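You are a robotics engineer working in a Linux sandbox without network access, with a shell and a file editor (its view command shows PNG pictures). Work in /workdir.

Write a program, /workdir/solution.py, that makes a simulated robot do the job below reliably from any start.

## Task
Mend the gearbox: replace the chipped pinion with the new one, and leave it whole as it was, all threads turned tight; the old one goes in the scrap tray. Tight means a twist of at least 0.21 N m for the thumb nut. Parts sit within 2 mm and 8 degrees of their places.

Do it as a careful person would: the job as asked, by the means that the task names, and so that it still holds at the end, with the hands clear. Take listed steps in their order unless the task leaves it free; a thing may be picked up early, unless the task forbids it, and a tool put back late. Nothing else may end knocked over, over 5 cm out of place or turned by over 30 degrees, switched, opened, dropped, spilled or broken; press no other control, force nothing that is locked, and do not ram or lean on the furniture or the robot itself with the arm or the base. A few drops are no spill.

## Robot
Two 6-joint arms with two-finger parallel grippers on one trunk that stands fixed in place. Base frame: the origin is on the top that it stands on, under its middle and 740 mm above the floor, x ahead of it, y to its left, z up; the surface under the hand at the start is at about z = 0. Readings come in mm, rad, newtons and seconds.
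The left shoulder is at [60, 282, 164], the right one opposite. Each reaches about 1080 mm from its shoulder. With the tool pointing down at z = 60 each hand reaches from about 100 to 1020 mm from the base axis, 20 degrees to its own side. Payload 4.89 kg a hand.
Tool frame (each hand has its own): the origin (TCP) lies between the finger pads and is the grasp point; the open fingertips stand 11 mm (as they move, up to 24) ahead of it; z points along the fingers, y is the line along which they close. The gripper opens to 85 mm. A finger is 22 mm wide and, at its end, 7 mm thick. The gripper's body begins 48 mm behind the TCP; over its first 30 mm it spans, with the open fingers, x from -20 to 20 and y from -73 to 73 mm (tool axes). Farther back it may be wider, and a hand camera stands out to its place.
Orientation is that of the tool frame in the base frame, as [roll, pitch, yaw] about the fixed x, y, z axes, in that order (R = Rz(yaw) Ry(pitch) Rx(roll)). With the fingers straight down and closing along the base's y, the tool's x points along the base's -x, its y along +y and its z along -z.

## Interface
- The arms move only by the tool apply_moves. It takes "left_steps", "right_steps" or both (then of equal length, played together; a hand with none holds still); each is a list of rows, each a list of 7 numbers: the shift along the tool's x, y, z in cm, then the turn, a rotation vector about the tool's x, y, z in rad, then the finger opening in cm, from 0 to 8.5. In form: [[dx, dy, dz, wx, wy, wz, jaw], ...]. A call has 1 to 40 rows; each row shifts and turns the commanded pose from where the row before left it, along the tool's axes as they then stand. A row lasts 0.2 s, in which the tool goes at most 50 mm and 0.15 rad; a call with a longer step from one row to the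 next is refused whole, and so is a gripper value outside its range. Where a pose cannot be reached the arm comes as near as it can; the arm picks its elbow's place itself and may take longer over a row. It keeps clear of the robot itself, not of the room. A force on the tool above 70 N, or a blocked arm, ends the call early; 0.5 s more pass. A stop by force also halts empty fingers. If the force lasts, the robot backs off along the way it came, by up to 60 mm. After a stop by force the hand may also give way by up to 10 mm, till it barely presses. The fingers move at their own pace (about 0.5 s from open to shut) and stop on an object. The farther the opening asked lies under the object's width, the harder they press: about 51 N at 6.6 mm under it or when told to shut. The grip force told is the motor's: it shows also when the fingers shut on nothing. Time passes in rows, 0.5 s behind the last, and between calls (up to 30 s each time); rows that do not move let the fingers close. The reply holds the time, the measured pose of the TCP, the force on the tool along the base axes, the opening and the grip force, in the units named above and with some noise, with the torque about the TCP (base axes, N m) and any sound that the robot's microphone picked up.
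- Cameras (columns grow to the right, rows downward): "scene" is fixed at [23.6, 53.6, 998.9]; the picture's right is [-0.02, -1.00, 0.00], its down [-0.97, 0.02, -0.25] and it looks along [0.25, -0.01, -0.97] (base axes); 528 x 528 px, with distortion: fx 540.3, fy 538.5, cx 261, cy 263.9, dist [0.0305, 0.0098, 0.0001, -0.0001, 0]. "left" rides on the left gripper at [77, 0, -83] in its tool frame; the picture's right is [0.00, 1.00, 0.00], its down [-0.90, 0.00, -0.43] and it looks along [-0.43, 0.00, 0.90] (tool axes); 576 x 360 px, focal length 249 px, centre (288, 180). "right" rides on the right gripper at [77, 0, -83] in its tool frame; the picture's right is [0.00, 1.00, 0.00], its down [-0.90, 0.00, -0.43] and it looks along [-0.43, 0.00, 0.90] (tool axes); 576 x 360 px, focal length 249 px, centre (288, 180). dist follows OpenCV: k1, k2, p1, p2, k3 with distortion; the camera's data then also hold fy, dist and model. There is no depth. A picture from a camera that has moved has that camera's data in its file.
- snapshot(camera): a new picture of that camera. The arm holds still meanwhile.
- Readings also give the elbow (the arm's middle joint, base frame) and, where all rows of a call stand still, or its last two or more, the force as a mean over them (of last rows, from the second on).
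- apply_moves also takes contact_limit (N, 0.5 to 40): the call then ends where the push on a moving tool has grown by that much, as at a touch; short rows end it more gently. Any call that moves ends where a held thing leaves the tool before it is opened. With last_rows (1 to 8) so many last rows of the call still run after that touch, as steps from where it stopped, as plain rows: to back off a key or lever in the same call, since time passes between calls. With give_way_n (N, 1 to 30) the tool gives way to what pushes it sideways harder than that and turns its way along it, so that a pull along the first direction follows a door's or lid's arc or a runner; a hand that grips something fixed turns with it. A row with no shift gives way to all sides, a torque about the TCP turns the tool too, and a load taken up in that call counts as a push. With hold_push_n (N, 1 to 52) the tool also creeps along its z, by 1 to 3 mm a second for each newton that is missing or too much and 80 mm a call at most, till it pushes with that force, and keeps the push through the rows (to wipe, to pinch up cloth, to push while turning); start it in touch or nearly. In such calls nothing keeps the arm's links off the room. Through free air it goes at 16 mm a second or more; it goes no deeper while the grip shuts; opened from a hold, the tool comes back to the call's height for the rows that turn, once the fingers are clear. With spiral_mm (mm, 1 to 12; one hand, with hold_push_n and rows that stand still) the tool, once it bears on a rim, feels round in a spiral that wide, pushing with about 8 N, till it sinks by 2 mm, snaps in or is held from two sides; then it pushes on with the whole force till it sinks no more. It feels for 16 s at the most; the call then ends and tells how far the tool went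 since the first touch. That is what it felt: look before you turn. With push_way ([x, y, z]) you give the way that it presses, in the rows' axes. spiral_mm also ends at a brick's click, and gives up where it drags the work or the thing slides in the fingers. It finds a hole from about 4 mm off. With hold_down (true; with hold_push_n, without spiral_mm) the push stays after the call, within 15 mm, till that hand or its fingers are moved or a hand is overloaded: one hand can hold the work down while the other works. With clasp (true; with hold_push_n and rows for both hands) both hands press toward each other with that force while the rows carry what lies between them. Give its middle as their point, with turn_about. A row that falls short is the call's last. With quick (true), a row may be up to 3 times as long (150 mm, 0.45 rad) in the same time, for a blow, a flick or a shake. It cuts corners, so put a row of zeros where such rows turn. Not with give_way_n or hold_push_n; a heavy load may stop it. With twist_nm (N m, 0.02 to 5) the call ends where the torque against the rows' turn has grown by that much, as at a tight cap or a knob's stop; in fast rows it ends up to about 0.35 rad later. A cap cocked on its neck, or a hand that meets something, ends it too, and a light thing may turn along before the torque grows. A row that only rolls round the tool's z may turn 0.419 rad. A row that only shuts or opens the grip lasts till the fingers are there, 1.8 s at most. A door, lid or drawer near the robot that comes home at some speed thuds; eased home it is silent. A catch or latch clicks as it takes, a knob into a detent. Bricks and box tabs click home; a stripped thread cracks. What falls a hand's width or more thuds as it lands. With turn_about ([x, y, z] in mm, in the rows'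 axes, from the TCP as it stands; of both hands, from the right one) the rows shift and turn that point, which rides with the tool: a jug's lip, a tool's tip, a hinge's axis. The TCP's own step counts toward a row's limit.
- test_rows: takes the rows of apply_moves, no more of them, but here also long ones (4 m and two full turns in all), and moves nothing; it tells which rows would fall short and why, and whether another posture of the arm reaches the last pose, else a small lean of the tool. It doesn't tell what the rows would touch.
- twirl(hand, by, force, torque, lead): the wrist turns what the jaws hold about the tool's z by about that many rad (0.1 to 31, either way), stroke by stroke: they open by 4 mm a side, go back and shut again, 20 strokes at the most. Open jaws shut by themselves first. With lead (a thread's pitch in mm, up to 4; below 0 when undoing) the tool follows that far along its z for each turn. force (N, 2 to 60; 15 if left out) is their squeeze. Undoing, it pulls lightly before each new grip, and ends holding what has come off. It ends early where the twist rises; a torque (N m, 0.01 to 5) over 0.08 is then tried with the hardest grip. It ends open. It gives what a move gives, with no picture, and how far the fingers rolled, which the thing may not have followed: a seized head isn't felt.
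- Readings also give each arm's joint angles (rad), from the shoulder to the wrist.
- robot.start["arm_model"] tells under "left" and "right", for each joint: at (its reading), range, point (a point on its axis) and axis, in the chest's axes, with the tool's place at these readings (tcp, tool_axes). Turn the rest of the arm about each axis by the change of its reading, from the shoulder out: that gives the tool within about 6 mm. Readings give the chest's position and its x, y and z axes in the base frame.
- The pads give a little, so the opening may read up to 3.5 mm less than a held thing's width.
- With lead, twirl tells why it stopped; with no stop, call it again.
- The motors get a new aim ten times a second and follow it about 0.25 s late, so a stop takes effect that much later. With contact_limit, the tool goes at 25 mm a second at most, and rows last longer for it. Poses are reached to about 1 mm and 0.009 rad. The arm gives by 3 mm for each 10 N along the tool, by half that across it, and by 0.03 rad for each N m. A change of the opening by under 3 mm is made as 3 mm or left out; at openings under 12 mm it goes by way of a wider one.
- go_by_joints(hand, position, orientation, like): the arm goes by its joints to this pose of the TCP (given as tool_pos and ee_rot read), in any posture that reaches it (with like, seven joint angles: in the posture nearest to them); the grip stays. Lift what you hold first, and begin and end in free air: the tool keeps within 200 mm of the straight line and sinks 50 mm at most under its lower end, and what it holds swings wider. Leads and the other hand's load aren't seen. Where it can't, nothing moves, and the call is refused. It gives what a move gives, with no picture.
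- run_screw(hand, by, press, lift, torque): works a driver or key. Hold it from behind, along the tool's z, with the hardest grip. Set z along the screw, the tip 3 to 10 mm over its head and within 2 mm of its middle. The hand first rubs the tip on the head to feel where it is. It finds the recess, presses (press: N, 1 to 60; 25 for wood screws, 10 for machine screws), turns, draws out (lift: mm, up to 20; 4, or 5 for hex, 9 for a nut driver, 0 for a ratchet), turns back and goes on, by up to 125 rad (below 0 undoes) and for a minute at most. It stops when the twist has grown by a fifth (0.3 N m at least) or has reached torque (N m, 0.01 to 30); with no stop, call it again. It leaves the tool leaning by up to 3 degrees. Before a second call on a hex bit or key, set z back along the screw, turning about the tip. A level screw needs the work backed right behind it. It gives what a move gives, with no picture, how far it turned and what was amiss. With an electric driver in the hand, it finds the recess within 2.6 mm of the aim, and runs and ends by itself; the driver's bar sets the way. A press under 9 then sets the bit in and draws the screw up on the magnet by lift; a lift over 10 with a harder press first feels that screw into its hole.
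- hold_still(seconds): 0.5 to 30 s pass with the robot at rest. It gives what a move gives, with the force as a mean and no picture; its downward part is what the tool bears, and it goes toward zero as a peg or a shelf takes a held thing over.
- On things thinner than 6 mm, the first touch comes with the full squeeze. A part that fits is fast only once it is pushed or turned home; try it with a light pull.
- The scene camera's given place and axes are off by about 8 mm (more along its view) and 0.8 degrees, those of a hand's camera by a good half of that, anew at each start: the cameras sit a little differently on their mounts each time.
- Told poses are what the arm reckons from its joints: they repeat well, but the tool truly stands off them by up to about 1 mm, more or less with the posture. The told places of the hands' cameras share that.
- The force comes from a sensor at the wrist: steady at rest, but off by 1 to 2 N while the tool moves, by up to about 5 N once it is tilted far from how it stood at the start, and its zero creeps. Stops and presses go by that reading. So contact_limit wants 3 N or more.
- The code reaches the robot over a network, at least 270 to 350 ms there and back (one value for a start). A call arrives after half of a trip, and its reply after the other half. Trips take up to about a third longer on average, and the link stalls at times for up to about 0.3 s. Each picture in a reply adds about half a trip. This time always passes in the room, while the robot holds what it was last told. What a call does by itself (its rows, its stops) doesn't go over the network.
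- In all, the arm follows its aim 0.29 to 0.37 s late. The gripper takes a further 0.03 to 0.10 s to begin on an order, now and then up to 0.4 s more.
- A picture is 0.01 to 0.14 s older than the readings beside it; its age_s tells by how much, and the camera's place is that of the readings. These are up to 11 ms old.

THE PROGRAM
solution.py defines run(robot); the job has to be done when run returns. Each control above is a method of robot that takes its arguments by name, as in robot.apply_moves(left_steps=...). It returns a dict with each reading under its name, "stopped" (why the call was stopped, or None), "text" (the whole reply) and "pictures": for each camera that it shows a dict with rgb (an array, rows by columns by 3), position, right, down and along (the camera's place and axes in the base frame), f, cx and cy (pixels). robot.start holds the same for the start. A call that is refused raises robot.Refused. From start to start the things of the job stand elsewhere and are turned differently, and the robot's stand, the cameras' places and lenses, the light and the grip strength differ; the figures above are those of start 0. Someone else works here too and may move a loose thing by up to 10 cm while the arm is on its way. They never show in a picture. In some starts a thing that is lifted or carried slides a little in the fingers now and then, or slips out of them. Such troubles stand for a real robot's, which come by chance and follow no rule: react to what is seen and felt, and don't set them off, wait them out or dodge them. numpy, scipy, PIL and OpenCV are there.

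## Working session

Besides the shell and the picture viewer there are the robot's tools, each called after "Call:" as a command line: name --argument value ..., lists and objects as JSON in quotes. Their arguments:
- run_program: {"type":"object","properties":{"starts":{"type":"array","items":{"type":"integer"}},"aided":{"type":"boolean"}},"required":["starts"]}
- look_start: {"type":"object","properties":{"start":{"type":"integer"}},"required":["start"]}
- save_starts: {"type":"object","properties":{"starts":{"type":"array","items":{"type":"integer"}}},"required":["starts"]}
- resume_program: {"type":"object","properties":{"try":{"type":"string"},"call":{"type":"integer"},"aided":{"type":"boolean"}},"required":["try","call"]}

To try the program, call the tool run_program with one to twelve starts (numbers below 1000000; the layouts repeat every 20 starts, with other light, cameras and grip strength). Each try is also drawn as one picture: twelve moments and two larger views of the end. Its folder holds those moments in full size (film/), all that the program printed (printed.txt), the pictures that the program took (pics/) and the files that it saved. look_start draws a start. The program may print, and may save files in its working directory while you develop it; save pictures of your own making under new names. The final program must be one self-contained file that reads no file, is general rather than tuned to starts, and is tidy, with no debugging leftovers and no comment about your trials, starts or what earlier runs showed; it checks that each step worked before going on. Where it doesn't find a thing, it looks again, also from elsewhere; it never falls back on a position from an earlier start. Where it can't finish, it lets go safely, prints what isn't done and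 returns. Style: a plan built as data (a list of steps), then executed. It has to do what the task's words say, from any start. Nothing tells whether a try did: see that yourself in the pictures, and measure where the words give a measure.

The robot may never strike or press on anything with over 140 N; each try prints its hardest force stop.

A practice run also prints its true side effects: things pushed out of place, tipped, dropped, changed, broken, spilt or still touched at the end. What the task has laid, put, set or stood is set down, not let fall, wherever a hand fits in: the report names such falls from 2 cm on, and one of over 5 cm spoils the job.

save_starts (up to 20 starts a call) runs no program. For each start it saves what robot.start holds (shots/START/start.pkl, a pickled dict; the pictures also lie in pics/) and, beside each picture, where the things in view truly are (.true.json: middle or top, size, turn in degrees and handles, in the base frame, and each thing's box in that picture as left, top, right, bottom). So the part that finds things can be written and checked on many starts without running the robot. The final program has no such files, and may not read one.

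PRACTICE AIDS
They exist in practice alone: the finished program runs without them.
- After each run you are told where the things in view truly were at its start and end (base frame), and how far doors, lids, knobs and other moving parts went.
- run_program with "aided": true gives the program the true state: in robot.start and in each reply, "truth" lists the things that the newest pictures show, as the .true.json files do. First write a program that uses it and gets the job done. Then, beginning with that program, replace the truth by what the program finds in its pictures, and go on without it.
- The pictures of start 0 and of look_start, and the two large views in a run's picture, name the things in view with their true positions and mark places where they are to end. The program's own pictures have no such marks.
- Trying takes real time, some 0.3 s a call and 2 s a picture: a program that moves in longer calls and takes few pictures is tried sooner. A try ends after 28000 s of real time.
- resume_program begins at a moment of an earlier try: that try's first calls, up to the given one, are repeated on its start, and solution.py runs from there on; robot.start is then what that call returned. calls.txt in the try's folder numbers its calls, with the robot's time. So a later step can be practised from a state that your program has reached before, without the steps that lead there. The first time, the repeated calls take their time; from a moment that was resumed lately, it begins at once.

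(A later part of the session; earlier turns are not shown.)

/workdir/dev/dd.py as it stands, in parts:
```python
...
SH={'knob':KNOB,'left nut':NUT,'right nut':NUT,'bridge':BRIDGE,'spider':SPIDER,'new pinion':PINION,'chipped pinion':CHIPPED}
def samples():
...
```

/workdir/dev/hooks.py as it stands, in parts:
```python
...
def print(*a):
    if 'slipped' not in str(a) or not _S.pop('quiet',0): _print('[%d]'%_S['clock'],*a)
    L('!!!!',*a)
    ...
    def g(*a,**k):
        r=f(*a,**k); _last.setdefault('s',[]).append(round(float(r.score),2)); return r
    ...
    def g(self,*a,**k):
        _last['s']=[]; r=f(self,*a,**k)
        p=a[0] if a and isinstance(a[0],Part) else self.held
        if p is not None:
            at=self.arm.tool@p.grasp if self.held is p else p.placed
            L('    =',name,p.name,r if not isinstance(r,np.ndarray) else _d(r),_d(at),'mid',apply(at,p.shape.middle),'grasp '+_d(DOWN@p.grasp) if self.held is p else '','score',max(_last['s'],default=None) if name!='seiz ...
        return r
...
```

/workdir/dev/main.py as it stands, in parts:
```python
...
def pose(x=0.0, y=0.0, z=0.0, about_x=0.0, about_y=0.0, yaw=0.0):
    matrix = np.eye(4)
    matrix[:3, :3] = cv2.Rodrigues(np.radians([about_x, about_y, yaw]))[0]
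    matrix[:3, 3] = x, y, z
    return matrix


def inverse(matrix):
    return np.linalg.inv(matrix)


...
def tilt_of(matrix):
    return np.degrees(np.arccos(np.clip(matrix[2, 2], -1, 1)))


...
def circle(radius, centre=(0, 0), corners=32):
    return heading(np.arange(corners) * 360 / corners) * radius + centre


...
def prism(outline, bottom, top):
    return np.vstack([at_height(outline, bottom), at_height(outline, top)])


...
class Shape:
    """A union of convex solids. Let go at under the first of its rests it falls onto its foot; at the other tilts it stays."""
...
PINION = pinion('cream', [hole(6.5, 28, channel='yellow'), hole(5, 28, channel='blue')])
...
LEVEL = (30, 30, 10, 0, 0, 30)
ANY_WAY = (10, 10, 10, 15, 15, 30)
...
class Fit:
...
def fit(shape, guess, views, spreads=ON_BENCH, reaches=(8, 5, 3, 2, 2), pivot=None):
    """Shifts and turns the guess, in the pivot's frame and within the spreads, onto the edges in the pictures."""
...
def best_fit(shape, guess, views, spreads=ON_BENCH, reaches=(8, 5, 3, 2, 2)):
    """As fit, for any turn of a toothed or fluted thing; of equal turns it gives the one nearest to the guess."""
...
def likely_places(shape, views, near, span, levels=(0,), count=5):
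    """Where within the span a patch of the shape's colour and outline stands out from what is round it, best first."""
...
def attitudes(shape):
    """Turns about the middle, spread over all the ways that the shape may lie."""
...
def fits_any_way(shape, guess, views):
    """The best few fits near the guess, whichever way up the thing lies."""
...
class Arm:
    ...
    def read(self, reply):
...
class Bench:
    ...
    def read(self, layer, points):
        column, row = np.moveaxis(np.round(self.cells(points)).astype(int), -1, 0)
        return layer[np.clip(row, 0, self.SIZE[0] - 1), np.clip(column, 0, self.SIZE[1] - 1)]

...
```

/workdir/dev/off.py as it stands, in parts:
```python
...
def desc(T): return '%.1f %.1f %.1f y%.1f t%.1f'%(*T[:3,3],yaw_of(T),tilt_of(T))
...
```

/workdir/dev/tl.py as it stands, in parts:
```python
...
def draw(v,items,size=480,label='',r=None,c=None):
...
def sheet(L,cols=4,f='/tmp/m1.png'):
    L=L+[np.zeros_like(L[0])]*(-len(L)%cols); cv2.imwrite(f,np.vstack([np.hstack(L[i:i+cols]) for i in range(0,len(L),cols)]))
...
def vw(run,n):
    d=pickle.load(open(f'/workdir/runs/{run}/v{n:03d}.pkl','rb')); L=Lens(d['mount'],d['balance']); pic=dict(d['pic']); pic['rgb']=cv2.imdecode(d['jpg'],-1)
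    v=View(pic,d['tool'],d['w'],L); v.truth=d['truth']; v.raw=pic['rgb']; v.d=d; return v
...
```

```bash
cd /workdir/dev; sed -n '331,$p' src/60_job.py
```

```text
                self.seize(part, tool, width)
                return self.park()
        self.drag_clear(part)

    def drag_clear(self, part):
        """Presses the shut fingers on a part that they do not get round, and draws it toward open ground."""
        corners = apply(part.placed, part.shape.corners)
        top = corners[corners[:, 2] > corners[:, 2].max() - 1.5].mean(0)
        room = self.bench.distances(self.bench.heights(self.solids(without=part)) > corners[:, 2].min() + 5)
        ways = heading(np.arange(0, 360, 15))
        gaps = sum(np.minimum(self.bench.read(room, part.middle[:2] + step * ways), 60 + part.shape.radius) for step in (10, 25))
        way = np.append(ways[np.argmax(gaps + 5 * ways @ unit(OPEN_GROUND - top[:2]))], 0)
        options = [(abs(lean), pose(*top, yaw=yaw) @ pose(about_y=lean) @ hand_at(0, 0, fingertip(0)))
                   for yaw in range(0, 360, 15) for lean in (0, 15, -15, 30, -30)]
        tool = self.best_tool(options, 0.0, part, room=0.0)
        if tool is None:
            raise Trouble(f'the hand does not get at the {part.name}')
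        self.arm.jaw = 0.0
        self.move(self.route(raised(tool, HOVER / 2)))
        self.move([raised(tool, 8), STILL, raised(tool, -4)], step=3.0, contact_limit=4)
        down = [float(share) for share in -tool[2, :3]]
        self.play([self.arm.row()] * 4 + [self.arm.row(2 * way @ tool[:3, :3])] * 12, hold_push_n=7, push_way=down)
        self.move([raised(self.arm.tool, HOVER)], step=10.0)

    def lift(self, step=15.0):
        """Draws the held part straight up, till it is clear of its shaft, pin or stud."""
        part = self.held
        if part.seat is not None and np.linalg.norm((part.placed - part.seat)[:2, 3]) < 6:
            self.move([raised(self.arm.aim, part.entry + 11 - (self.arm.tool @ part.grasp)[2, 3])], step)

    def release(self):
        part, self.held = self.held, None
        part.placed = self.arm.tool @ part.grasp
        rows = self.set_jaw(part.width + FINGER_ROOM)
        self.play(rows + self.arm.rows([self.arm.tool, raised(self.arm.tool, HOVER)], step=12.0))

    def set_down(self, placed):
        """Lowers the held part, from above that place, till it stands."""
        part = self.held
        self.track_held(self.look())
        tool = placed @ inverse(part.grasp)
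        above = raised(tool, self.arm.aim[2, 3] - tool[2, 3])
        rows = self.arm.rows([above, raised(tool, 6)], step=5.0) + [self.arm.row(tool[2, :3] * -2.0)] * 7
        self.play(rows, contact_limit=3)
        if (self.arm.tool @ part.grasp)[2, 3] > placed[2, 3] + 10:
            raise Trouble(f'something is in the way under the {part.name}')
        self.release()
        part.placed = pose(*part.middle[:2], placed[2, 3], yaw=yaw_of(part.placed))

    def free_places(self, part):
        """Places on the bare bench for the part, best first: near, in easy reach, and with room for the hand all round."""
        bench = self.bench
        room = bench.distances(~bench.bare | (bench.heights(self.solids(without=part)) > 0))
        from_tall = bench.distances(bench.clutter > 40)
        spots = np.stack(np.meshgrid(np.arange(100, 620, 15.0), np.arange(-300, 700, 15.0)), -1).reshape(-1, 2)
        reach = np.linalg.norm(spots - self.arm.base, axis=1)
        from_robot = np.minimum(np.linalg.norm(spots, axis=1), np.linalg.norm(spots - self.idle.base, axis=1) - 100)
        common = (np.linalg.norm(spots - part.placed[:2, 3], axis=1) + 12 * np.maximum(0, 330 - reach)
                  + 3 * np.maximum(0, reach - 620) + 3 * np.maximum(0, 240 - from_robot)
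                  + 3 * np.maximum(0, 130 - bench.read(from_tall, spots)))
        options = []
        for turn in (0, 45, -45, 90, -90) if part.shape is BRIDGE else (0,):
            turned = pose(yaw=yaw_of(part.placed) + turn)
            gap = bench.read(room, spots[:, None] + apply(turned, part.shape.cloud)[:, :2]).min(1)
            costs = common + 12 * np.maximum(0, 55 - gap) + abs(turn) / 2 + 1e4 * (gap <= 12)
            options += [(costs[k], pose(*spots[k]) @ turned) for k in np.argsort(costs)[:40:4] if gap[k] > 12]
        return [placed for _, placed in sorted(options, key=lambda option: option[0])]

    def park(self):
        part = self.held
        resting = best_rest(part.shape, part.grasp, hand_cloud(part.width))[1]
        yaw = yaw_of(self.arm.tool @ DOWN) + (45 if tilt_of(resting) > part.shape.rests[0] else 0)
        for placed in self.free_places(part):
            turns = (0, 180) if part.shape is BRIDGE else range(0, 360, 30)
            tools = [placed @ pose(yaw=turn) @ resting @ inverse(part.grasp) for turn in turns]
            tool = self.best_tool(by_yaw(tools, yaw), part.width, part, dearest=200)
            if tool is not None:
                self.lift()
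                self.move(self.route(raised(tool, CARRY_HEIGHT)), step=32.0)
                return self.set_down(tool @ part.grasp)
        raise Trouble(f'there is no room for the {part.name}')

    def present(self, yaw=None):
        """Brings the held part over its seat; gives the hand's pose with the part home."""
        part = self.held
        yaw = part.seat_yaw if yaw is None else yaw
        turn = wrap(yaw - yaw_of(part.seat @ inverse(part.grasp) @ DOWN))
        if part.shape is not NUT:
            turn -= wrap(turn, part.shape.period)
        seat, clear = part.seat @ pose(yaw=turn), part.entry + 11 - part.seat[2, 3]
        self.lift()
        self.move(self.route(raised(seat, clear) @ inverse(part.grasp)), step=32.0)
        self.track_held(self.look())
        if tilt_of(self.arm.tool @ part.grasp) > 8:
            raise Trouble(f'the {part.name} has tilted in the fingers')
        return seat @ inverse(part.grasp)

    def wiggle(self, width):
        """Rows that take the hand twice round a small circle, with a slight turn to and fro."""
        angles = np.arange(17) * 45.0
        places = np.c_[heading(angles), np.sin(np.radians(angles / 2))] * width
        steps = np.diff(np.vstack([np.zeros(3), places, np.zeros((4, 3))]), axis=0)
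        return [self.arm.row((x, y, 0), (0, 0, turn)) for x, y, turn in steps]

    def feel_in(self, short, yaw=None):
        """Lowers the held part onto its shaft, pin or stud, feeling about till it is no more than so far from home."""
        part = self.held
        for turn in (0, 0, 7, -7) if part.shape is PINION else (0, 0, 0):
            tool = self.present(yaw) @ pose(yaw=turn)
            above = raised(tool, self.arm.aim[2, 3] - tool[2, 3])
            self.move([above, STILL, STILL, raised(tool, -5)], step=3.0, contact_limit=6)
            for width in (0.7, 1.5):
                if self.arm.tool[2, 3] > tool[2, 3] + short:
                    self.play(self.wiggle(width), hold_push_n=7)
            if self.arm.tool[2, 3] < tool[2, 3] + short:
                return
            part.placed = self.arm.tool @ part.grasp
        raise Trouble(f'the {part.name} does not go in')

    # Threads.

    def stroke(self, way):
        """Rows that turn the nut down (way 1) or up (way -1) by one stroke of the wrist."""
        turn = way * STROKE / STROKE_ROWS
        return [self.arm.row((0, 0, THREAD_PITCH * turn / 360), (0, 0, turn))] * STROKE_ROWS

    def new_hold(self, way, slack=0.0):
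        """Rows that let go of the nut, turn the wrist back and grip again."""
        rows = [self.arm.row((0, 0, slack))] * (slack > 0) + self.set_jaw(NUT.grip.width + FINGER_ROOM - 2)
        rows += [self.arm.row(turn=(0, 0, -way * STROKE / STROKE_ROWS))] * STROKE_ROWS
        return rows + self.set_jaw(0.0)

    def holds_by_thread(self, rows):
        """Runs the rows and then tries the held nut with a light pull, which is left on."""
        self.play(rows + [self.arm.row((0, 0, -PULL / 2))] * 2 + [self.arm.row()] * 3)
        return self.arm.force[2] < -4.5

    # The steps of the plan.

    def make_room(self):
        self.idle.move([raised(self.idle.aim, 480 - self.idle.aim[2, 3]), hand_at(*AT_REST)])

    def has_room(self):
        return self.idle.tool[2, 3] > AT_REST[2] - 100

    def find_gearbox(self):
        self.overview = [self.look_from(hand_at(*place)) for place in LOOKOUTS]
        self.lens.balance = colour_balance(self.overview)
        for view in self.overviews():
            view.channels.clear()
            frame = gearbox_in(view, view.tool[:2, 3])
            if frame is None:
                continue
            stations = [((0, -25, 190), -120), ((0, 0, 150), -50), ((-20, 25, 220), 20), ((0, 0, 160), 90)]
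            self.arm.move([raised(hand_at(*frame[:2, 3], 0), self.arm.aim[2, 3])])
            views = [self.look_from(frame @ hand_at(*place, yaw)) for place, yaw in stations]
            members = [(PLATE, pose()), (KNOB, pose(z=KNOB_SEAT)), *((NUT, pose(*post, NUT_SEAT)) for post in POSTS)]
            frame = calibrate(views + self.overview[1:], frame, members)
            if min(agreement(shape, frame @ seat, views) for shape, seat in members) > SURE:
                self.overview += views
                return self.lay_out(frame)

    def lay_out(self, frame):
        self.frame, self.fixed = frame, [apply(frame, solid) for solid in HOUSING]
        for name, shape, place, entry in [('knob', KNOB, (0, 0, KNOB_SEAT), SHAFT_TOP),
                                          ('left nut', NUT, (*POSTS[0], NUT_SEAT), STUD_TOP),
                                          ('right nut', NUT, (*POSTS[1], NUT_SEAT), STUD_TOP),
                                          ('bridge', BRIDGE, (0, 0, BRIDGE_SEAT), SHAFT_TOP),
                                          ('spider', SPIDER, (0, 0, SPIDER_SEAT), SHAFT_TOP)]:
            seat = frame @ pose(*place)
            self.parts[name] = Part(name, shape, seat, seat, entry, seat_yaw=yaw_of(frame) - (90 if shape is BRIDGE else 0))

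    def knows_gearbox(self):
        return self.frame is not None

    def survey_bench(self):
        for name, shape in (('tray', TRAY), ('new pinion', PINION)):
            part = Part(name, shape, pose(*self.frame[:2, 3]))
            if not any(self.sight(part, view, 450) for view in self.overviews()):
                raise Trouble(f'the {name} is not to be seen')
            self.parts[name] = part
        self.bench.learn(self.overview, self.solids())

    def knows_bench(self):
        return bool(self.free_places(self.parts['bridge']))

    def take_off(self, part):
        home = part.home
        self.pick(part)
        if home and part.on_axis:
            part.seat = part.placed
        self.park()

    def unscrew(self, part):
        if not part.on_axis:
            return self.take_off(part)
        home = part.home
        self.pick(part, yaw=self.arm.swing(part.seat) - STROKE / 2)
        if home:
            part.seat = part.placed
        for number in range(12):
            caught = self.holds_by_thread((self.new_hold(-1, PULL) if number else []) + self.stroke(-1))
            part.placed = self.arm.tool @ part.grasp
            if not caught:
                return self.park()
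        raise Trouble(f'the {part.name} does not come off')

    def is_parked(self, part):
        if not part.on_axis:
            self.locate(part)
        return part.stands

    def find_pins(self):
        spider = self.parts['spider']
        views = [self.look_from(self.frame @ hand_at(20, 0, 135, yaw)) for yaw in (-60, 0)]
        best = max((fit(SPIDER, spider.seat @ pose(yaw=turn), views) for turn in range(-60, 60, 12)), key=lambda result: result.score)
        if best.score < 0.4:
            raise Trouble('the spider is not seen in its place')
        spider.placed = spider.seat = pose(*spider.seat[:3, 3], yaw=yaw_of(best.placed))
        spider.seat_yaw = yaw_of(spider.seat)
        self.pins = [spider.seat @ pose(yaw=turn) @ pose(PIN_CIRCLE, 0, PINION_SEAT - SPIDER_SEAT) for turn in (0, 120, -120)]
        self.fixed += [apply(pin, solid) for pin in self.pins for solid in PIN + PINION.solids[1:2]]

    def knows_pins(self):
        return bool(self.pins)

    def find_chipped(self):
        view = self.look_from(self.frame @ hand_at(60, 0, 140))
        brownness = [np.median(sample(view.channel('brown') / (view.channel('light') + 10),
                                      view.pixels(apply(pin, at_height(circle(16), 14)))[None])) for pin in self.pins]
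        order = np.argsort(brownness)
        if brownness[order[2]] < brownness[order[1]] + 0.12:
            raise Trouble('no pinion looks worn')
        pin = self.pins[order[2]]
        fits = [best_fit(shape, self.pins[k], [view], ON_AXIS) for k, shape in zip(order, (PINION, PINION, CHIPPED))]
        phase = np.angle(sum(f.score ** 2 * np.exp(2j * np.pi * yaw_of(f.placed) / PINION.period) for f in fits))
        seat = pose(*pin[:3, 3], yaw=phase / (2 * np.pi) * PINION.period)
        inward = wrap(yaw_of(pin) + 180)
        yaw = min((inward, inward + 180), key=lambda yaw: abs(self.arm.wrist(hand_at(*pin[:3, 3], yaw))) > 140)
        self.parts['chipped pinion'] = Part('chipped pinion', CHIPPED, seat, seat, PIN_TOP, seat_yaw=yaw)
        self.parts.update({f'pinion {k}': Part('sound pinion', PINION, self.pins[k]) for k in order[:2]})
        new = self.parts['new pinion']
        new.seat, new.entry, new.seat_yaw = seat, PIN_TOP, yaw

    def knows_chipped(self):
        return 'chipped pinion' in self.parts

    def scrap(self, part):
        tray = self.parts['tray']
        if part.lost and self.is_scrapped(part):
            return
        self.pick(part)
        for _ in range(4):
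            tools = [tray.placed @ pose(z=TRAY_FLOOR, yaw=turn) @ inverse(part.grasp) for turn in range(0, 360, 15)]
            tool = self.best_tool(by_yaw(tools, 0.0), part.width, tray)
            if tool is None:
                raise Trouble('the hand does not reach the tray')
            self.lift()
            self.move(self.route(raised(tool, CARRY_HEIGHT + 10)), step=32.0)
            if self.locate(tray):
                return self.set_down(tool @ part.grasp)
        raise Trouble('the tray is not where it was seen')

    def is_scrapped(self, part):
        """Whether something covers a pinion's share of the tray's red floor."""
        tray = self.parts['tray']
        view = self.look_at(tray.middle, 150, self.arm.wrist(self.arm.tool))
        if not self.sight(tray, view, 130):
            self.search(tray)
            view = self.look()
        floor = apply(tray.placed, np.mgrid[-50:51:2, -40:41:2, 8:9].reshape(3, -1).T)
        redness = sample(view.likeness('red'), view.pixels(floor[view.sees(floor)])[None])
        part.lost = np.mean(redness < 0.4 * np.percentile(redness, 80)) < 0.08
        if not part.lost:
            part.placed = tray.placed
        return not part.lost

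    def put_in(self, part):
        self.pick(part)
        self.feel_in(short=3)
        self.release()

    def is_home(self, part):
        part.lost = not self.measure_on_axis(part)
        return part.home

    def screw_on(self, part):
        yaw = self.arm.swing(part.seat) + STROKE / 2
        self.pick(part, yaw)
        if not part.on_axis:
            self.feel_in(short=10, yaw=yaw)
        for number in range(12):
            if number:
                self.play(self.new_hold(1, PULL * (number == 1)))
            if not self.play(self.stroke(1), twist_nm=0.12):
                break
            if number == 0 and not self.holds_by_thread([]):
                raise Trouble(f'the thread of the {part.name} has not caught')
        self.release()

    def tighten(self, part):
        self.pick(part, yaw_of(self.arm.tool @ DOWN))
        self.held = None
        self.arm.call('twirl', hand=self.arm.hand, by=3, force=40, torque=TIGHT, lead=THREAD_PITCH)
        part.tight = 'rose to the torque asked' in self.arm.text
        self.held = part
        self.release()

    def is_tight(self, part):
        return part.tight and self.is_home(part)

    def press_on(self, part):
        self.arm.sounds.clear()
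        self.arm.jaw = 0.0
        tool = part.seat @ hand_at(0, 0, part.shape.height + fingertip(0))
        self.move(self.route(raised(tool, HOVER / 2)))
        self.move([raised(tool, 8), STILL, raised(tool, -4)], step=3.0, contact_limit=5)
        self.play([self.arm.row()] * 15, hold_push_n=SNAP_FORCE)
        part.tight |= any('snap' in sound for sound in self.arm.sounds)
        self.move([raised(tool, HOVER / 2)], step=8.0)
        self.play(self.set_jaw(part.width + FINGER_ROOM))

    def withdraw(self):
        self.move(self.route(raised(self.frame @ DOWN, 280)))

    def is_clear(self):
        return self.arm.tool[2, 3] > 250

    def let_go(self):
        """Leaves the hand empty and clear of everything."""
        if self.held:
            self.park()
        else:
            self.arm.play(self.set_jaw(min(85.0, max(self.arm.jaw, self.arm.opening + 10))))
            self.arm.move([raised(self.arm.aim, max(0, 150 - self.arm.aim[2, 3]))], step=20.0)


# ---------------------------------------------------------------------------------------------------------------------
# The plan.

@dataclass
class Step:
    words: str
    action: object
    check: object
    part: str = None


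PLAN = [
    Step('draw the right arm out of the way', Job.make_room, Job.has_room),
    Step('find the gearbox', Job.find_gearbox, Job.knows_gearbox),
    Step('find the tray, the new pinion and room for the parts', Job.survey_bench, Job.knows_bench),
    Step('pull the knob off', Job.take_off, Job.is_parked, 'knob'),
    Step('undo the left nut', Job.unscrew, Job.is_parked, 'left nut'),
    Step('undo the right nut', Job.unscrew, Job.is_parked, 'right nut'),
    Step('lift the bridge off', Job.take_off, Job.is_parked, 'bridge'),
    Step('find the pins', Job.find_pins, Job.knows_pins),
    Step('lift the spider off', Job.take_off, Job.is_parked, 'spider'),
    Step('find the chipped pinion', Job.find_chipped, Job.knows_chipped),
    Step('put the chipped pinion in the scrap tray', Job.scrap, Job.is_scrapped, 'chipped pinion'),
    Step('put the new pinion in', Job.put_in, Job.is_home, 'new pinion'),
    Step('put the spider back', Job.put_in, Job.is_home, 'spider'),
    Step('put the bridge back', Job.put_in, Job.is_home, 'bridge'),
    Step('screw the left nut on', Job.screw_on, Job.is_home, 'left nut'),
    Step('turn the left nut tight', Job.tighten, Job.is_tight, 'left nut'),
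    Step('screw the right nut on', Job.screw_on, Job.is_home, 'right nut'),
    Step('turn the right nut tight', Job.tighten, Job.is_tight, 'right nut'),
    Step('put the knob back', Job.put_in, Job.is_home, 'knob'),
    Step('press the knob home', Job.press_on, Job.is_tight, 'knob'),
    Step('take the hand away', Job.withdraw, Job.is_clear),
]
TRIES = 4


def carry_out(job, step):
    arguments = [job.parts[step.part]] if step.part else []
    for _ in range(TRIES):
        try:
            step.action(job, *arguments)
            if step.check(job, *arguments):
                return True
            print(f'Could not {step.words}: the check failed.')
        except (Trouble, job.robot.Refused) as trouble:
            print(f'Could not {step.words}: {trouble}.')
        try:
            job.let_go()
        except (Trouble, job.robot.Refused) as trouble:
            print(f'Could not clear the hand: {trouble}.')
    return False


def run(robot):
    job = Job(robot)
    for number, step in enumerate(PLAN):
        if not carry_out(job, step):
            print('Not done: ' + '; '.join(left.words for left in PLAN[number:]) + '.')
            return
    print('The gearbox is mended.')
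```

```bash
cd /workdir/dev; for f in hooks.py x3.py off.py tl.py t15.py t14.py t10.py dd.py ed.py ev.py lg.py; do echo "=== $f"; cat $f; done; ls /workdir /workdir/*/ | head -80
```

```text
=== hooks.py

# ---- development hooks
import pickle as _pk, time as _tm, sys as _sys, traceback as _tb
_log=open('log.txt','w',buffering=1); _print=print; _S=dict(n=0,clock=0,truth=None,job=None,step='')
np.set_printoptions(suppress=True,precision=1,linewidth=250)
def L(*a): _print(*a,file=_log)
def print(*a):
    if 'slipped' not in str(a) or not _S.pop('quiet',0): _print('[%d]'%_S['clock'],*a)
    L('!!!!',*a)
def _d(T): return '(%.1f %.1f %.1f y%.1f t%.1f)'%(*T[:3,3],yaw_of(T),tilt_of(T))
_NAMES={'knob':'drive knob','left nut':'thumb nut','right nut':'thumb nut','bridge':'bearing bridge','spider':'pin spider','new pinion':'pinion','chipped pinion':'chipped pinion','tray':'scrap tray'}
def _true(part,at=None):
    T=[t for t in _S['truth'] or [] if t['name']==_NAMES[part.name] and 'centre' in t]
    if not T: return ''
    at=part.placed if at is None else at
    t=min(T,key=lambda t:np.linalg.norm(np.array(t['centre'])-apply(at,part.shape.middle))); return 'TRUE %s y%s t%s'%(t['centre'],t['yaw'],t['tilt'])
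_call=Arm.call
def _c(self,control,**kw):
    r=getattr(self.robot,control)(**kw); self.read(r); _S['clock']=r['clock']; _S['n']+=1
    ex=[l for l in r['text'].split('\n') if not l.startswith(('left_','right_','chest','clock','truth')) and 'joints allow' not in l and l.strip()]
    n=len(kw.get(self.hand+'_steps',[])); o={k:v for k,v in kw.items() if 'steps' not in k}
    L('  #%d t%.0f %s n%d %s'%(_S['n'],r['clock'],_sys._getframe(2).f_code.co_name+'<'+_sys._getframe(3).f_code.co_name+'<'+_sys._getframe(4).f_code.co_name if control=='apply_moves' else control,n,o or ''),_d(self.tool@DOWN),'F',self.force,'T%.2f'%r[self.hand+'_wrist_torque'][2],'w%.1f g%.0f'%(self.opening,self.squeeze),' | '.join(ex)[:260])
Arm.call=_c
_reaches=Arm.reaches
def _r(self,w):
    ok=_reaches(self,w); _S['n']+=1
    if not ok: L('  #%d no reach'%_S['n'],_d(w[-1]@DOWN))
    return ok
Arm.reaches=_r
def _look(self):
    r=self.robot.snapshot(camera=self.arm.hand); pic=r['pictures'][self.arm.hand]; _S['truth']=r.get('truth'); _S['n']+=1; _S['job']=self
    who=_sys._getframe(1).f_code.co_name
    _pk.dump(dict(pic={k:v for k,v in pic.items() if k!='rgb'},tool=self.arm.tool,w=self.arm.opening,truth=r.get('truth'),who=who,step=_S['step'],mount=self.lens.mount,balance=self.lens.balance,
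        held=self.held and self.held.name,parts={k:(p.placed,p.seat,p.grasp) for k,p in self.parts.items()},jpg=cv2.imencode('.png',pic['rgb'])[1]),open('v%03d.pkl'%_S['n'],'wb'))
    L('  #%d look'%_S['n'],who)
    return View(pic,self.arm.tool,self.arm.opening,self.lens)
Job.look=_look
_last={}
def _wrapfit(name):
    f=globals()[name]
    def g(*a,**k):
        r=f(*a,**k); _last.setdefault('s',[]).append(round(float(r.score),2)); return r
    globals()[name]=g
_wrapfit('fit')
def _wrap(name):
    f=getattr(Job,name)
    def g(self,*a,**k):
        _last['s']=[]; r=f(self,*a,**k)
        p=a[0] if a and isinstance(a[0],Part) else self.held
        if p is not None:
            at=self.arm.tool@p.grasp if self.held is p else p.placed
            L('    =',name,p.name,r if not isinstance(r,np.ndarray) else _d(r),_d(at),'mid',apply(at,p.shape.middle),'grasp '+_d(DOWN@p.grasp) if self.held is p else '','score',max(_last['s'],default=None) if name!='seize' else _last['s'][-1:],_true(p,at))
        return r
    setattr(Job,name,g)
for _n in ('locate','examine','measure_on_axis','track_held','seize','is_scrapped'): _wrap(_n)
_co=carry_out
def carry_out(job,step):
    _S['step']=step.words; L('STEP',step.words,'t%.0f'%_S['clock'])
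    _pk.dump(dict(step=step.words,frame=job.frame,fixed=job.fixed,pins=job.pins,mount=job.lens.mount,balance=job.lens.balance,bare=job.bench.bare,clutter=job.bench.clutter.astype(np.float16),jaw=job.arm.jaw,
        model=job.robot.start.get('arm_model'),parts={k:{f:v for f,v in p.__dict__.items() if f!='shape'} for k,p in job.parts.items()}),open('s%03d.pkl'%_S['n'],'wb'))
    try: return _co(job,step)
    except Exception: L(_tb.format_exc()); raise

_dc=Job.drag_clear
def _drag(self,part): L('!!!! drag',part.name); return _dc(self,part)
Job.drag_clear=_drag
=== x3.py

# ---- deliberate drops during carries
_mv=Job.move; _R={}
def _move(self,waypoints,step=40.0,**o):
    if 'rng' not in _R: _R['rng']=np.random.default_rng(int(abs(self.robot.start['left_tool_pos'][0]*1000+self.robot.start['right_tool_pos'][1]*77))+SEED); _R['done']=set()
    rng=_R['rng']; p=self.held
    if p and step==32.0 and not p.lost and _S['step'] not in _R['done'] and len(waypoints)>3:
        _R['done'].add(_S['step'])
        if rng.random()<P_DROP:
            W=[w for w in waypoints if w is not None]; k=rng.integers(1,len(W)-1); t=W[k]
            lean=rng.uniform(0,50) if p.shape is not BRIDGE else rng.uniform(0,10)
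            t=self.above_all(raised(t,rng.uniform(0,25))@pose(about_y=-lean if rng.random()<.7 else lean*.6))
            if self.arm.reaches(self.route(t)):
                _mv(self,self.route(t),step); self.arm.jaw=p.width+25; v=rng.uniform(-12,12,2)
                self.arm.play([self.arm.row((*v,0))]*2+[self.arm.row()]*3); L('DROPPED',p.name,_d(t@DOWN)); _S['quiet']=1
                self.arm.stopped='left the tool'; self.check_held()
    return _mv(self,waypoints,step,**o)
Job.move=_move
P_DROP,SEED=0.45,0
=== off.py
# offline Job from a saved state, with a robot that reaches everything
exec(open('/workdir/dev/main.py').read())
import pickle,glob,time,sys
np.set_printoptions(suppress=True,precision=1,linewidth=200)
SHAPES={'knob':KNOB,'left nut':NUT,'right nut':NUT,'bridge':BRIDGE,'spider':SPIDER,'new pinion':PINION,'chipped pinion':CHIPPED,'tray':TRAY}
def desc(T): return '%.1f %.1f %.1f y%.1f t%.1f'%(*T[:3,3],yaw_of(T),tilt_of(T))
class Stop(Exception): pass
def job_at(run,n):
    f=[f for f in sorted(glob.glob(f'/workdir/runs/{run}/s[0-9]*.pkl')) if int(f[-7:-4])<=n][-1]; s=pickle.load(open(f,'rb'))
    class R: start={'arm_model':s['model'],'chest position':np.array([0,0,164.]),'text':''}
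    for h in('left','right'): R.start.update({h+'_tool_pos':[330,100,200],h+'_ee_rot':[np.pi,0,np.pi],h+'_force':[0,0,0],h+'_gripper_width':85,h+'_finger_force':0})
    j=Job(R); j.frame,j.fixed,j.pins=s['frame'],s['fixed'],s['pins']; j.bench.bare,j.bench.clutter=s['bare'],s['clutter'].astype(np.float32); j.lens.mount,j.lens.balance=s['mount'],s['balance']
    for k,p in s['parts'].items(): j.parts[k]=Part(shape=SHAPES.get(k,PINION),**p)
    j.arm.reaches=lambda w:True
    return j
def lying(S,c,tilt,way=0,spin=0):
    T=pose(yaw=way)@pose(about_y=tilt)@pose(yaw=spin); T=raised(T,-S.lowest(T)); return pose(*(np.array(c[:2])-apply(T,S.middle)[:2]))@T
def plan(j,p):
    out=[]; j.move=lambda *a,**k:True; j.play=lambda *a,**k:True
    def seize(part,tool,width): j.held,part.grasp,part.width=part,inverse(tool)@part.placed,width; j.arm.tool=j.arm.aim=tool; out.append('w%.0f lean%+.0f tip %s'%(width,lean_of(tool)*np.sign(tool[2,0]),apply(inverse(part.placed)@tool,[0,0,fingertip(width)])))
    def set_down(placed): t=placed@inverse(j.held.grasp); out.append('-> tilt %.0f lean%+.0f fall %.1f at %s'%(tilt_of(placed),lean_of(t)*np.sign(t[2,0]),j.held.shape.lowest(placed),placed[:2,3])); j.held=None
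    j.seize,j.set_down=seize,set_down; j.drag_clear=lambda part:out.append('DRAG'); t0=time.time()
    try: j.stand_up(p)
    except Trouble as e: out.append(str(e)); j.held=None
    return ' '.join(out)+' %.1fs'%(time.time()-t0)
=== tl.py
import pickle,glob,time,sys,json
for f in sorted(glob.glob('/workdir/dev/src/[123]*.py')): exec(open(f).read())
np.set_printoptions(suppress=True,precision=2,linewidth=200)
def lens_of(st):
    L=Lens(); L.mount=pose(*pickle.load(open(f'/tmp/cal{st}.pkl','rb'))[:6]); return L
def load(f,lens):
    d=pickle.load(open('/workdir/runs/'+f+'.pkl','rb')); T=pose(*d['p']); T[:3,:3]=d['R']
    v=View(d['pic'],T,d['w'],lens); v.truth=d['truth']; v.raw=d['pic']['rgb']; return v
def draw(v,items,size=480,label='',r=None,c=None):
    E=[]
    for shape,T in items:
        P,N,F,S=match_edges(shape,T,v,2); E.append((v.pixels(apply(T,P)),F,S))
    uv=np.vstack([e[0] for e in E])
    if len(uv)==0: uv=np.array([[0,0],[575,359]])
    if c is None: c=(uv.min(0)+uv.max(0))/2
    if r is None: r=(uv.max(0)-uv.min(0)).max()/2+8
    s=size/(2*r); M=np.array([[s,0,size/2-s*c[0]],[0,s,size/2-s*c[1]]])
    im=cv2.warpAffine(np.clip(255*(v.raw[...,::-1]/255.)**.75,0,255).astype(np.uint8),M,(size,size),flags=cv2.INTER_CUBIC)
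    for u,F,S in E:
        for a,b,ok in zip(u,F,S):
            good=ok and np.linalg.norm(a-b)<.9
            cv2.circle(im,tuple(np.round((M@[*a,1])*8).astype(int)),12,(255,255,0) if good else (255,0,255),-1,cv2.LINE_AA,3)
    cv2.putText(im,label,(3,14),0,.45,(255,255,255),1); return im
def sheet(L,cols=4,f='/tmp/m1.png'):
    L=L+[np.zeros_like(L[0])]*(-len(L)%cols); cv2.imwrite(f,np.vstack([np.hstack(L[i:i+cols]) for i in range(0,len(L),cols)]))
def desc(T): return '%.1f %.1f %.1f y%.1f t%.1f'%(*T[:3,3],yaw_of(T),tilt_of(T))
def tru(v,name): return [(t.get('centre',t.get('top')),t['yaw'],t.get('tilt')) for t in v.truth if t['name']==name]
def views_of(run,lens):
    out=[]
    for d in pickle.load(open(f'/workdir/runs/{run}/views.pkl','rb')):
        v=View(d['pic'],d['tool'],d['w'],lens); v.truth=d['truth']; v.raw=d['pic']['rgb']; v.d=d; out.append(v)
    return out
def balance(views):
    rgb=np.concatenate([v.rgb[:200:4,::4].reshape(-1,3) for v in views]); m=np.median(rgb/(rgb.mean(1,keepdims=True)+1),0); return m.mean()/m
def vw(run,n):
    d=pickle.load(open(f'/workdir/runs/{run}/v{n:03d}.pkl','rb')); L=Lens(d['mount'],d['balance']); pic=dict(d['pic']); pic['rgb']=cv2.imdecode(d['jpg'],-1)
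    v=View(pic,d['tool'],d['w'],L); v.truth=d['truth']; v.raw=pic['rgb']; v.d=d; return v
def full(v,label=''):
    im=np.clip(255*(v.raw[...,::-1]/255.)**.8,0,255).astype(np.uint8).copy(); cv2.putText(im,label,(3,14),0,.45,(255,255,255),1); return im
=== t15.py
exec(open('/workdir/dev/tl.py').read())
L=[]
for run,ns,c in [('021_start3',(236,239,242),(216,-124)),('021_start1',(358,361,364),(181,-73))]:
    V=[vw(run,n) for n in ns]
    G=likely_places(PINION,V,np.array(c),85,np.arange(0,40,10)); print([desc(g) for g in G])
    R=fits_any_way(PINION,G[0],V); print([(desc(r.placed),round(r.score,2)) for r in R])
    r=best_fit(PINION,pose(*c),V); print(desc(r.placed),r.score)
    L+=[draw(v,[(PINION,r.placed)],size=300,r=70) for v in V]
sheet(L,3)
=== t14.py
exec(open('/workdir/dev/off.py').read())
j=job_at('020_start6',147)
for name,tilts in [('left nut',(90,180)),('knob',(47,90,180)),('new pinion',(90,136,180)),('spider',(16,60,180)),('bridge',(0,))]:
    p=j.parts[name]; keep=p.placed
    for tilt in tilts:
        for way in (0,100,200):
            p.placed=lying(p.shape,(420,580) if name!='bridge' else (275,364),tilt,way+(70 if name=='bridge' else 0)); p.lost=False
            others={k:q for k,q in j.parts.items()}; j.parts={k:q for k,q in others.items() if q is p or q.placed[1,3]<300}
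            print(name,tilt,way,plan(j,p)); j.parts=others
    p.placed=keep
=== t10.py
exec(open('/workdir/dev/dd.py').read())
from multiprocessing import Pool
def go(e):
    t=e['truth']; S=SH[e['name']]; V=[vw(e['run'],n) for n in e['n']]; t0=time.time()
    G=likely_places(S,V,np.array(t['centre'][:2])+[15,-20],70 if S is not BRIDGE else 160,range(0,90,10))
    g=min(G,key=lambda g:np.linalg.norm(g[:2,3]-t['centre'][:2])); k=[x is g for x in G].index(True)
    R=sorted(fits_any_way(S,g,V),key=lambda r:-r.score); r=R[0]; c=apply(r.placed,[0,0,S.height/2])
    other=[x for x in R if x.placed[:3,2]@r.placed[:3,2]<.94]
    s='%s %-14s true t%3d | cand%d/%d dz%3d | t%3d err %s sc %.2f other %s %.0fs'%(e['run'][9:],e['name'],t['tilt'],k,len(G),g[2,3]+S.height/2-t['centre'][2],tilt_of(r.placed),np.round(c-t['centre']),r.score,other and '%.2f t%d'%(other[0].score,tilt_of(other[0].placed)),time.time()-t0)
    return s,draw(V[0],[(S,r.placed)],size=220,label='%s %.2f'%(e['run'][9:],r.score))
cv2.setNumThreads(1)
with Pool(2) as p: out=p.map(go,sorted(samples(),key=lambda e:e['name'][-3:]),1)
for s,_ in out: print(s)
sheet([i for _,i in out],7)
=== dd.py
exec(open('/workdir/dev/tl.py').read())
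NAMES={'knob':'drive knob','left nut':'thumb nut','right nut':'thumb nut','bridge':'bearing bridge','spider':'pin spider','new pinion':'pinion','chipped pinion':'chipped pinion'}
SH={'knob':KNOB,'left nut':NUT,'right nut':NUT,'bridge':BRIDGE,'spider':SPIDER,'new pinion':PINION,'chipped pinion':CHIPPED}
def samples():
    try: return pickle.load(open('/tmp/samples.pkl','rb'))
    except Exception: pass
    out={}
    for f in sorted(glob.glob('/workdir/runs/019_*/v*.pkl')):
        d=pickle.load(open(f,'rb')); run=f.split('/')[-2]; n=int(f[-7:-4])
        if d['step'].startswith('views '):
            name=d['step'][6:]; e=out.setdefault((run,name),dict(run=run,name=name,n=[],drop=[])); e['n'].append(n)
            T=[t for t in d['truth'] if t['name']==NAMES[name] and 'centre' in t]
            if T: e['truth']=min(T,key=lambda t:np.linalg.norm(np.array(t['centre'][:2])-d['parts'][name][0][:2,3]))
        elif d['step'].startswith('drop '): out.setdefault((run,d['step'][5:]),dict(run=run,name=d['step'][5:],n=[],drop=[]))['drop'].append(n)
    out=[e for e in out.values() if 'truth' in e]; pickle.dump(out,open('/tmp/samples.pkl','wb')); return out
=== ed.py
def sub(f,a,b,n=1):
    s=open('/workdir/dev/src/'+f).read(); assert s.count(a)==n,(f,a,s.count(a)); open('/workdir/dev/src/'+f,'w').write(s.replace(a,b))
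class F:
    def __init__(s,f): s.f='src/'+f; s.t=open(s.f).read()
    def between(s,a,b,new):
        assert s.t.count(a)==1,(a,s.t.count(a)); i=s.t.index(a); j=s.t.index(b,i); s.t=s.t[:i]+new+s.t[j:]; s.save()
    def rep(s,a,b,n=1):
        assert s.t.count(a)==n,(a,s.t.count(a)); s.t=s.t.replace(a,b); s.save()
    def save(s): open(s.f,'w').write(s.t)
=== ev.py
#!/usr/bin/env python3
"""ev.py run... : events of the runs"""
import sys,re,glob
for run in sys.argv[1:]:
  for f in sorted(glob.glob(f'/workdir/runs/{run}*/log.txt')):
    print('==',f.split('/')[-2]); n=0; on=False
    for l in open(f):
        m=re.match(r'\s*#(\d+)',l)
        if m: n=int(m.group(1))
        l=re.sub(r'\s+',' ',l).strip().replace('.0,',',').replace('.0]',']').replace('[ ','[').replace(' ]',']')
        if l.startswith('= examine'):
            m=re.match(r'= examine (.*?) (True|False) \(.* t([\d.]+)\) mid (\[.*?\]).*score (\S+) ?(.*)',l)
            print(' #%d ex'%n,m.group(1),'t%.0f'%float(m.group(3))+' '+m.group(4) if m.group(2)=='True' else 'NO',m.group(5),re.sub(r' y\S+','',m.group(6)))
        elif l.startswith('!!!!') and 'slipped' in l and on: on=False
        elif l.startswith('DROPPED'): on=True; print(' #%d'%n,re.sub(r'\.\d','',l))
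        elif l.startswith(('!!!!','Traceback')) or 'Error' in l: print(' #%d'%n,l[:170])
=== lg.py
#!/usr/bin/env python3
"""lg.py run from to : compact log lines between two call numbers"""
import sys,re
run=sys.argv[1]; a=int(sys.argv[2]) if len(sys.argv)>2 else 0; b=int(sys.argv[3]) if len(sys.argv)>3 else 10**6
n=0; skipped=0
for l in open(f'/workdir/runs/{run}/log.txt'):
    m=re.match(r'\s*#(\d+)',l)
    if m: n=int(m.group(1))
    if not a<=n<=b: continue
    if 'no reach' in l: skipped+=1; continue
    if skipped: print('  (no reach x%d)'%skipped); skipped=0
    l=l.rstrip().replace('play<','').replace('move<','').replace('<carry_out','').replace("{'contact_limit': ",'cl').replace('}','').replace("{'twist_nm': ",'tw').replace('None ','')
    l=re.sub(r'stopped in row (\d+) \(left hand\): the force on the tool changed by.*?(heard.*)?$',r'TOUCH r\1 \2',l)
    l=re.sub(r'stopped in row (\d+) \(left hand\): the torque grew by.*?(heard.*)?$',r'TWIST r\1 \2',l)
    l=re.sub(r'\s+',' ',l).replace('[ ','[').replace(' ]',']').replace('.0,',',').replace('.0]',']')
    if re.match(r' #\d+ look',l): print(l.split(' look')[0].strip(),end=' '); continue
    print(l[:210].strip())
/workdir:
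dev
pics
runs
shots
solution.py
start0

/workdir/dev/:
base0.py
base1.py
build.sh
dd.py
e1.py
e10.py
e11.py
e12.py
e2.py
e3.py
e4.py
e5.py
e6.py
e7.py
e8.py
e9.py
ed.py
ev.py
hooks.py
lg.py
main.py
mont.py
off.py
s1.py
src
src_before_recovery
t1.py
t10.py
t11.py
t12.py
t13.py
t14.py
t15.py
t2.py
t3.py
t4.py
t5.py
t6.py
t7.py
t8.py
t9.py
t_cal.py
tl.py
x1.py
x2.py
x3.py

/workdir/pics/:

/workdir/runs/:
002_start0
003_start0
004_start0
005_start0
006_start1
007_start1
007_start14
007_start17
008_start0
008_start3
008_start4
008_start6
009_start3
010_start3
011_start3
012_start3
013_start3
014_start0
014_start4
014_start7
015_start0
```

```bash
cd /workdir/dev; cat > t16.py <<'EOF'
exec(open('/workdir/dev/dd.py').read())
from multiprocessing import Pool
def blank(shape):
    return Shape(shape.channel, 20, [prism(circle(23),1,13), prism(circle(11),14,28)], shape.rims)
def any2(shape, guess, views, mode):
    middle = pose(z=0.6 * shape.height)
    results = [Fit(guess @ middle @ turn @ inverse(middle), 0) for turn in attitudes(shape)]
    if mode==0: return fits_any_way(shape,guess,views)
    if mode==1:
        flat=[best_fit(shape,r.placed,views,LEVEL) for r in (results[0],results[-1])]
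        return flat+fits_any_way(shape,guess,views)
    if mode==2:
        B=blank(shape)
        results = [fit(B, result.placed, views, ANY_WAY, (8,5,3)) for result in results]
        results = sorted(results, key=lambda result: -result.score)[:8]
        return [best_fit(shape, result.placed, views, ANY_WAY, (3, 2, 2)) for result in results]
cases=[('021_start3',(236,239,242),(216,-124),PINION,0),('021_start1',(358,361,364),(181,-73),PINION,0)]
for e in samples():
    if 'pinion' in e['name']: cases.append((e['run'],e['n'],e['truth']['centre'][:2],SH[e['name']],e['truth']['tilt']))
def go(a):
    run,ns,c,S,tilt=a; V=[vw(run,n) for n in ns]
    G=likely_places(S,V,np.array(c)+[7,-11],85,np.arange(0,40,10)); g=min(G,key=lambda g:np.linalg.norm(g[:2,3]-c)); out='%s t%d guess off %s z%d'%(run,tilt,g[:2,3]-c,g[2,3])
    for m in (0,1,2):
        t0=time.time(); r=max(any2(S,g,V,m),key=lambda r:r.score); out+=' | %.2f t%d %.0fs'%(r.score,tilt_of(r.placed),time.time()-t0)
    return out
cv2.setNumThreads(1)
with Pool(2) as p:
    for s in p.map(go,cases,1): print(s)
EOF
python3 t16.py
```

```text
021_start3 t0 guess off [2.  6.5] z0 | 0.52 t166 4s | 0.87 t0 4s | 0.86 t0 3s
021_start1 t0 guess off [-3.   1.5] z0 | 0.46 t4 4s | 0.83 t0 4s | 0.83 t1 3s
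019_start13 t136 guess off [-3. -1.] z0 | 0.87 t139 5s | 0.87 t139 6s | 0.90 t138 4s
019_start13 t0 guess off [-0.5 -1. ] z0 | 0.79 t0 4s | 0.79 t0 4s | 0.79 t1 3s
019_start15 t136 guess off [-0.5 -3.5] z10 | 0.78 t139 7s | 0.78 t139 8s | 0.79 t139 5s
019_start17 t180 guess off [-0.5  1.5] z0 | 0.90 t178 7s | 0.90 t178 8s | 0.90 t178 5s
019_start17 t0 guess off [-0.5  1.5] z0 | 0.76 t0 4s | 0.76 t0 4s | 0.76 t0 3s
019_start19 t0 guess off [-5.5 -1. ] z0 | 0.44 t103 6s | 0.45 t180 7s | 0.43 t51 4s
```

```bash
cd /workdir/dev; cat > t17.py <<'EOF'
exec(open('/workdir/dev/dd.py').read())
L=[]
for e in samples():
    if 'pinion' in e['name'] and e['run']=='019_start19':
        print(e['name'],e['truth'],e['n'])
        V=[vw(e['run'],n) for n in e['n']]; S=SH[e['name']]; c=e['truth']['centre']
        r=best_fit(S,pose(c[0],c[1],c[2]-14),V,LEVEL); print(desc(r.placed),r.score)
        L+=[draw(v,[(S,r.placed)],size=330,r=70) for v in V]
sheet(L,3)
EOF
python3 t17.py
```

```text
new pinion {'name': 'pinion', 'centre': [281.0, 152.0, 30.0], 'size': [50.0, 49.0, 28.0], 'yaw': 130.0, 'tilt': 0, 'foot_top_z': [16.0, 44.0]} [164, 166, 168, 171, 174]
281.7 153.2 16.2 y-9.9 t0.0 0.5051020408163265
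```

View /tmp/m1.png

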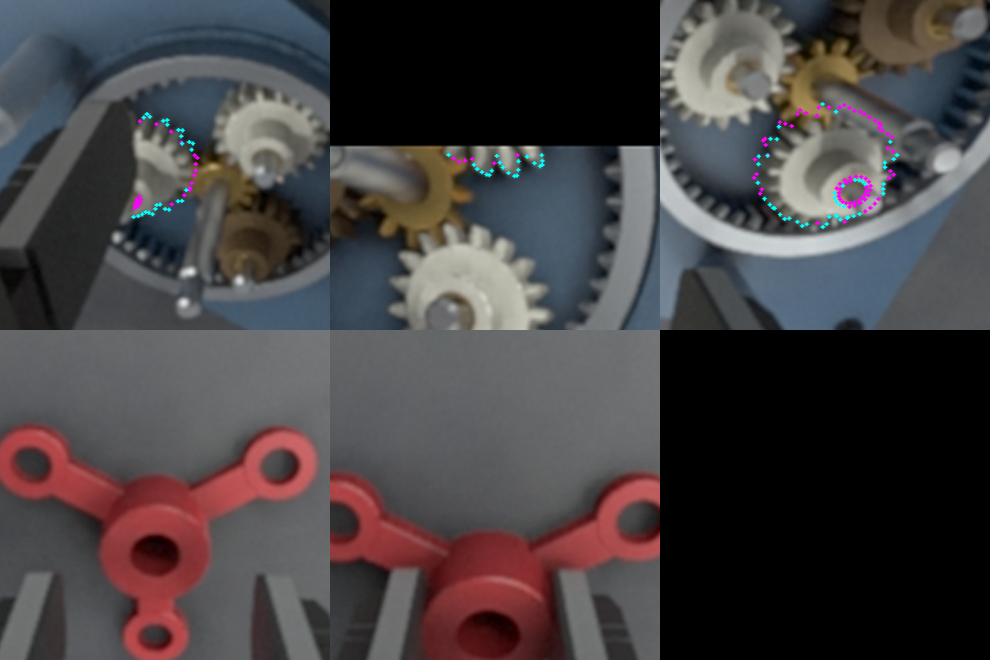

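```bash
cd /workdir/dev; ./ev.py 021_start8 021_start1 | head -70; grep -n "seize right nut" ../runs/021_start8/log.txt | cut -c1-250
```

```text
== 021_start8
 #62 DROPPED right nut (242 -72 139 y99 t11)
 #73 ex right nut t179 [216.8 -71.4 10.4] 0.83 TRUE [216, -71, 11] t180
 #92 ex right nut t90 [223.5 -98.7 16.1] 0.88 TRUE [223, -99, 15] t90
 #102 !!!! Could not undo the right nut: there is no room for the right nut.
 #107 !!!! Could not clear the hand: there is no room for the right nut.
 #116 ex right nut NO 0.27 TRUE [227, -98, 124] t71
 #129 ex right nut NO 0.17 TRUE [138, -114, 150] t71
 #141 ex right nut NO 0.26 TRUE [339, -30, 125] t71
 #150 ex right nut NO 0.23 TRUE [379, 8, 125] t71
 #162 ex right nut NO 0.23 TRUE [149, -14, 125] t70
 #174 ex right nut NO 0.25 TRUE [355, 156, 124] t71
 #185 ex right nut NO 0.23 TRUE [565, 478, 124] t71
 #198 ex right nut NO 0.27 TRUE [375, -94, 125] t71
 #209 ex right nut NO 0.23 TRUE [304, 35, 125] t71
 #220 ex right nut NO 0.18 TRUE [539, -302, 124] t71
 #231 ex right nut NO 0.16 TRUE [524, 483, 124] t71
 #240 ex right nut NO None TRUE [432, 413, 124] t71
 #252 ex right nut NO 0.18 TRUE [244, -294, 125] t71
 #261 ex right nut NO 0.14 TRUE [246, -395, 124] t71
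 #272 ex right nut NO 0.27 TRUE [251, 71, 125] t71
 #272 !!!! Could not undo the right nut: the right nut is not to be seen.
 #277 !!!! Could not clear the hand: there is no room for the right nut.
 #286 ex right nut NO 0.26 TRUE [227, -98, 125] t71
 #299 ex right nut NO 0.15 TRUE [148, -122, 149] t71
 #311 ex right nut NO 0.1 TRUE [95, -144, 150] t71
 #323 ex right nut NO 0.27 TRUE [339, -33, 125] t71
 #332 ex right nut NO 0.22 TRUE [374, 7, 125] t71
 #344 ex right nut NO 0.29 TRUE [146, -14, 125] t71
 #356 ex right nut NO 0.23 TRUE [339, 171, 124] t71
 #367 ex right nut NO 0.22 TRUE [566, 479, 124] t71
 #380 ex right nut NO 0.26 TRUE [376, -119, 124] t71
 #391 ex right nut NO 0.21 TRUE [303, 14, 124] t71
 #402 ex right nut NO 0.16 TRUE [541, -305, 124] t71
 #413 ex right nut NO 0.17 TRUE [523, 484, 124] t70
 #422 ex right nut NO None TRUE [433, 404, 124] t71
 #434 ex right nut NO 0.22 TRUE [240, -292, 124] t71
 #443 ex right nut NO 0.15 TRUE [246, -396, 124] t71
 #454 ex right nut NO 0.25 TRUE [251, 71, 125] t70
 #454 !!!! Could not undo the right nut: the right nut is not to be seen.
 #459 !!!! Could not clear the hand: there is no room for the right nut.
 #459 !!!! Not done: undo the right nut; lift the bridge off; find the pins; lift the spider off; find the chipped pinion; put the chipped pinion in the scrap tray; put the new
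== 021_start1
 #25 DROPPED knob (249 -11 145 y0 t24)
 #36 ex knob NO None TRUE [227, -148, 16] t47
 #48 ex knob t46 [226.6 -148.1 16.5] 0.94 TRUE [227, -148, 16] t47
 #67 ex knob t0 [263.9 -119.4 14.] 0.99 TRUE [264, -119, 14] t0
 #114 DROPPED right nut (237 -39 101 y98 t28)
 #125 ex right nut t0 [233.4 -21.6 10.5] 0.98 TRUE [233, -21, 11] t0
 #146 DROPPED bridge (351 349 240 y-16 t0)
 #157 ex bridge t0 [309.7 351.2 5.] 0.96 TRUE [309, 351, 5] t0
 #176 ex bridge t0 [355.1 570.1 5.] 0.95 TRUE [355, 570, 5] t0
 #228 DROPPED new pinion (171 -56 105 y13 t35)
 #239 ex new pinion t139 [215.5 -42.9 17.2] 0.93 TRUE [215, -43, 17] t137
 #258 ex new pinion t138 [174.9 -76.6 17.6] 0.9 TRUE [175, -76, 17] t137
 #298 ex new pinion t138 [174.7 -76.1 17.3] 0.9 TRUE [175, -76, 17] t137
 #338 ex new pinion t139 [174.6 -75.4 16.6] 0.91 TRUE [175, -75, 17] t137
 #364 ex new pinion NO 0.43 TRUE [181, -73, 14] t0
 #376 ex new pinion NO 0.37 TRUE [181, -73, 14] t0
 #396 ex new pinion NO 0.26 TRUE [181, -73, 14] t0
 #415 ex new pinion NO None TRUE [181, -73, 14] t0
 #429 ex new pinion NO 0.2 TRUE [181, -73, 14] t0
 #429 !!!! Could not put the new pinion in: the new pinion is not to be seen.
 #440 ex new pinion NO 0.44 TRUE [181, -73, 14] t0
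 #452 ex new pinion NO 0.38 TRUE [181, -73, 14] t0
 #472 ex new pinion NO 0.24 TRUE [181, -73, 14] t0
 #491 ex new pinion NO 0.32 TRUE [181, -73, 14] t0
 #501 ex new pinion NO None TRUE [181, -73, 14] t0
 #515 ex new pinion NO 0.2 TRUE [181, -73, 14] t0
 #515 !!!! Could not put the new pinion in: the new pinion is not to be seen.
61:    = seize right nut None (250.9 -25.6 76.0 y-1.3 t0.0) mid [250.9 -25.6  86.5] grasp (-0.7 0.4 -25.9 y-160.5 t0.4) score [0.87] TRUE [250.0, -25.0, 87.0] y-90.0 t0
87:    = seize right nut None (217.2 -71.5 20.9 y142.9 t178.8) mid [217.1 -71.7  10.4] grasp (-6.0 0.4 -13.3 y-87.4 t129.8) score [0.71] TRUE [217.0, -71.0, 11.0] y171.0 t180
104:    = seize right nut None (216.7 -102.9 16.1 y-18.9 t89.8) mid [226.4 -98.9  16.1] grasp (8.9 1.8 -21.3 y121.8 t71.1) score [0.62] TRUE [223.0, -98.0, 15.0] y-71.0 t90
```

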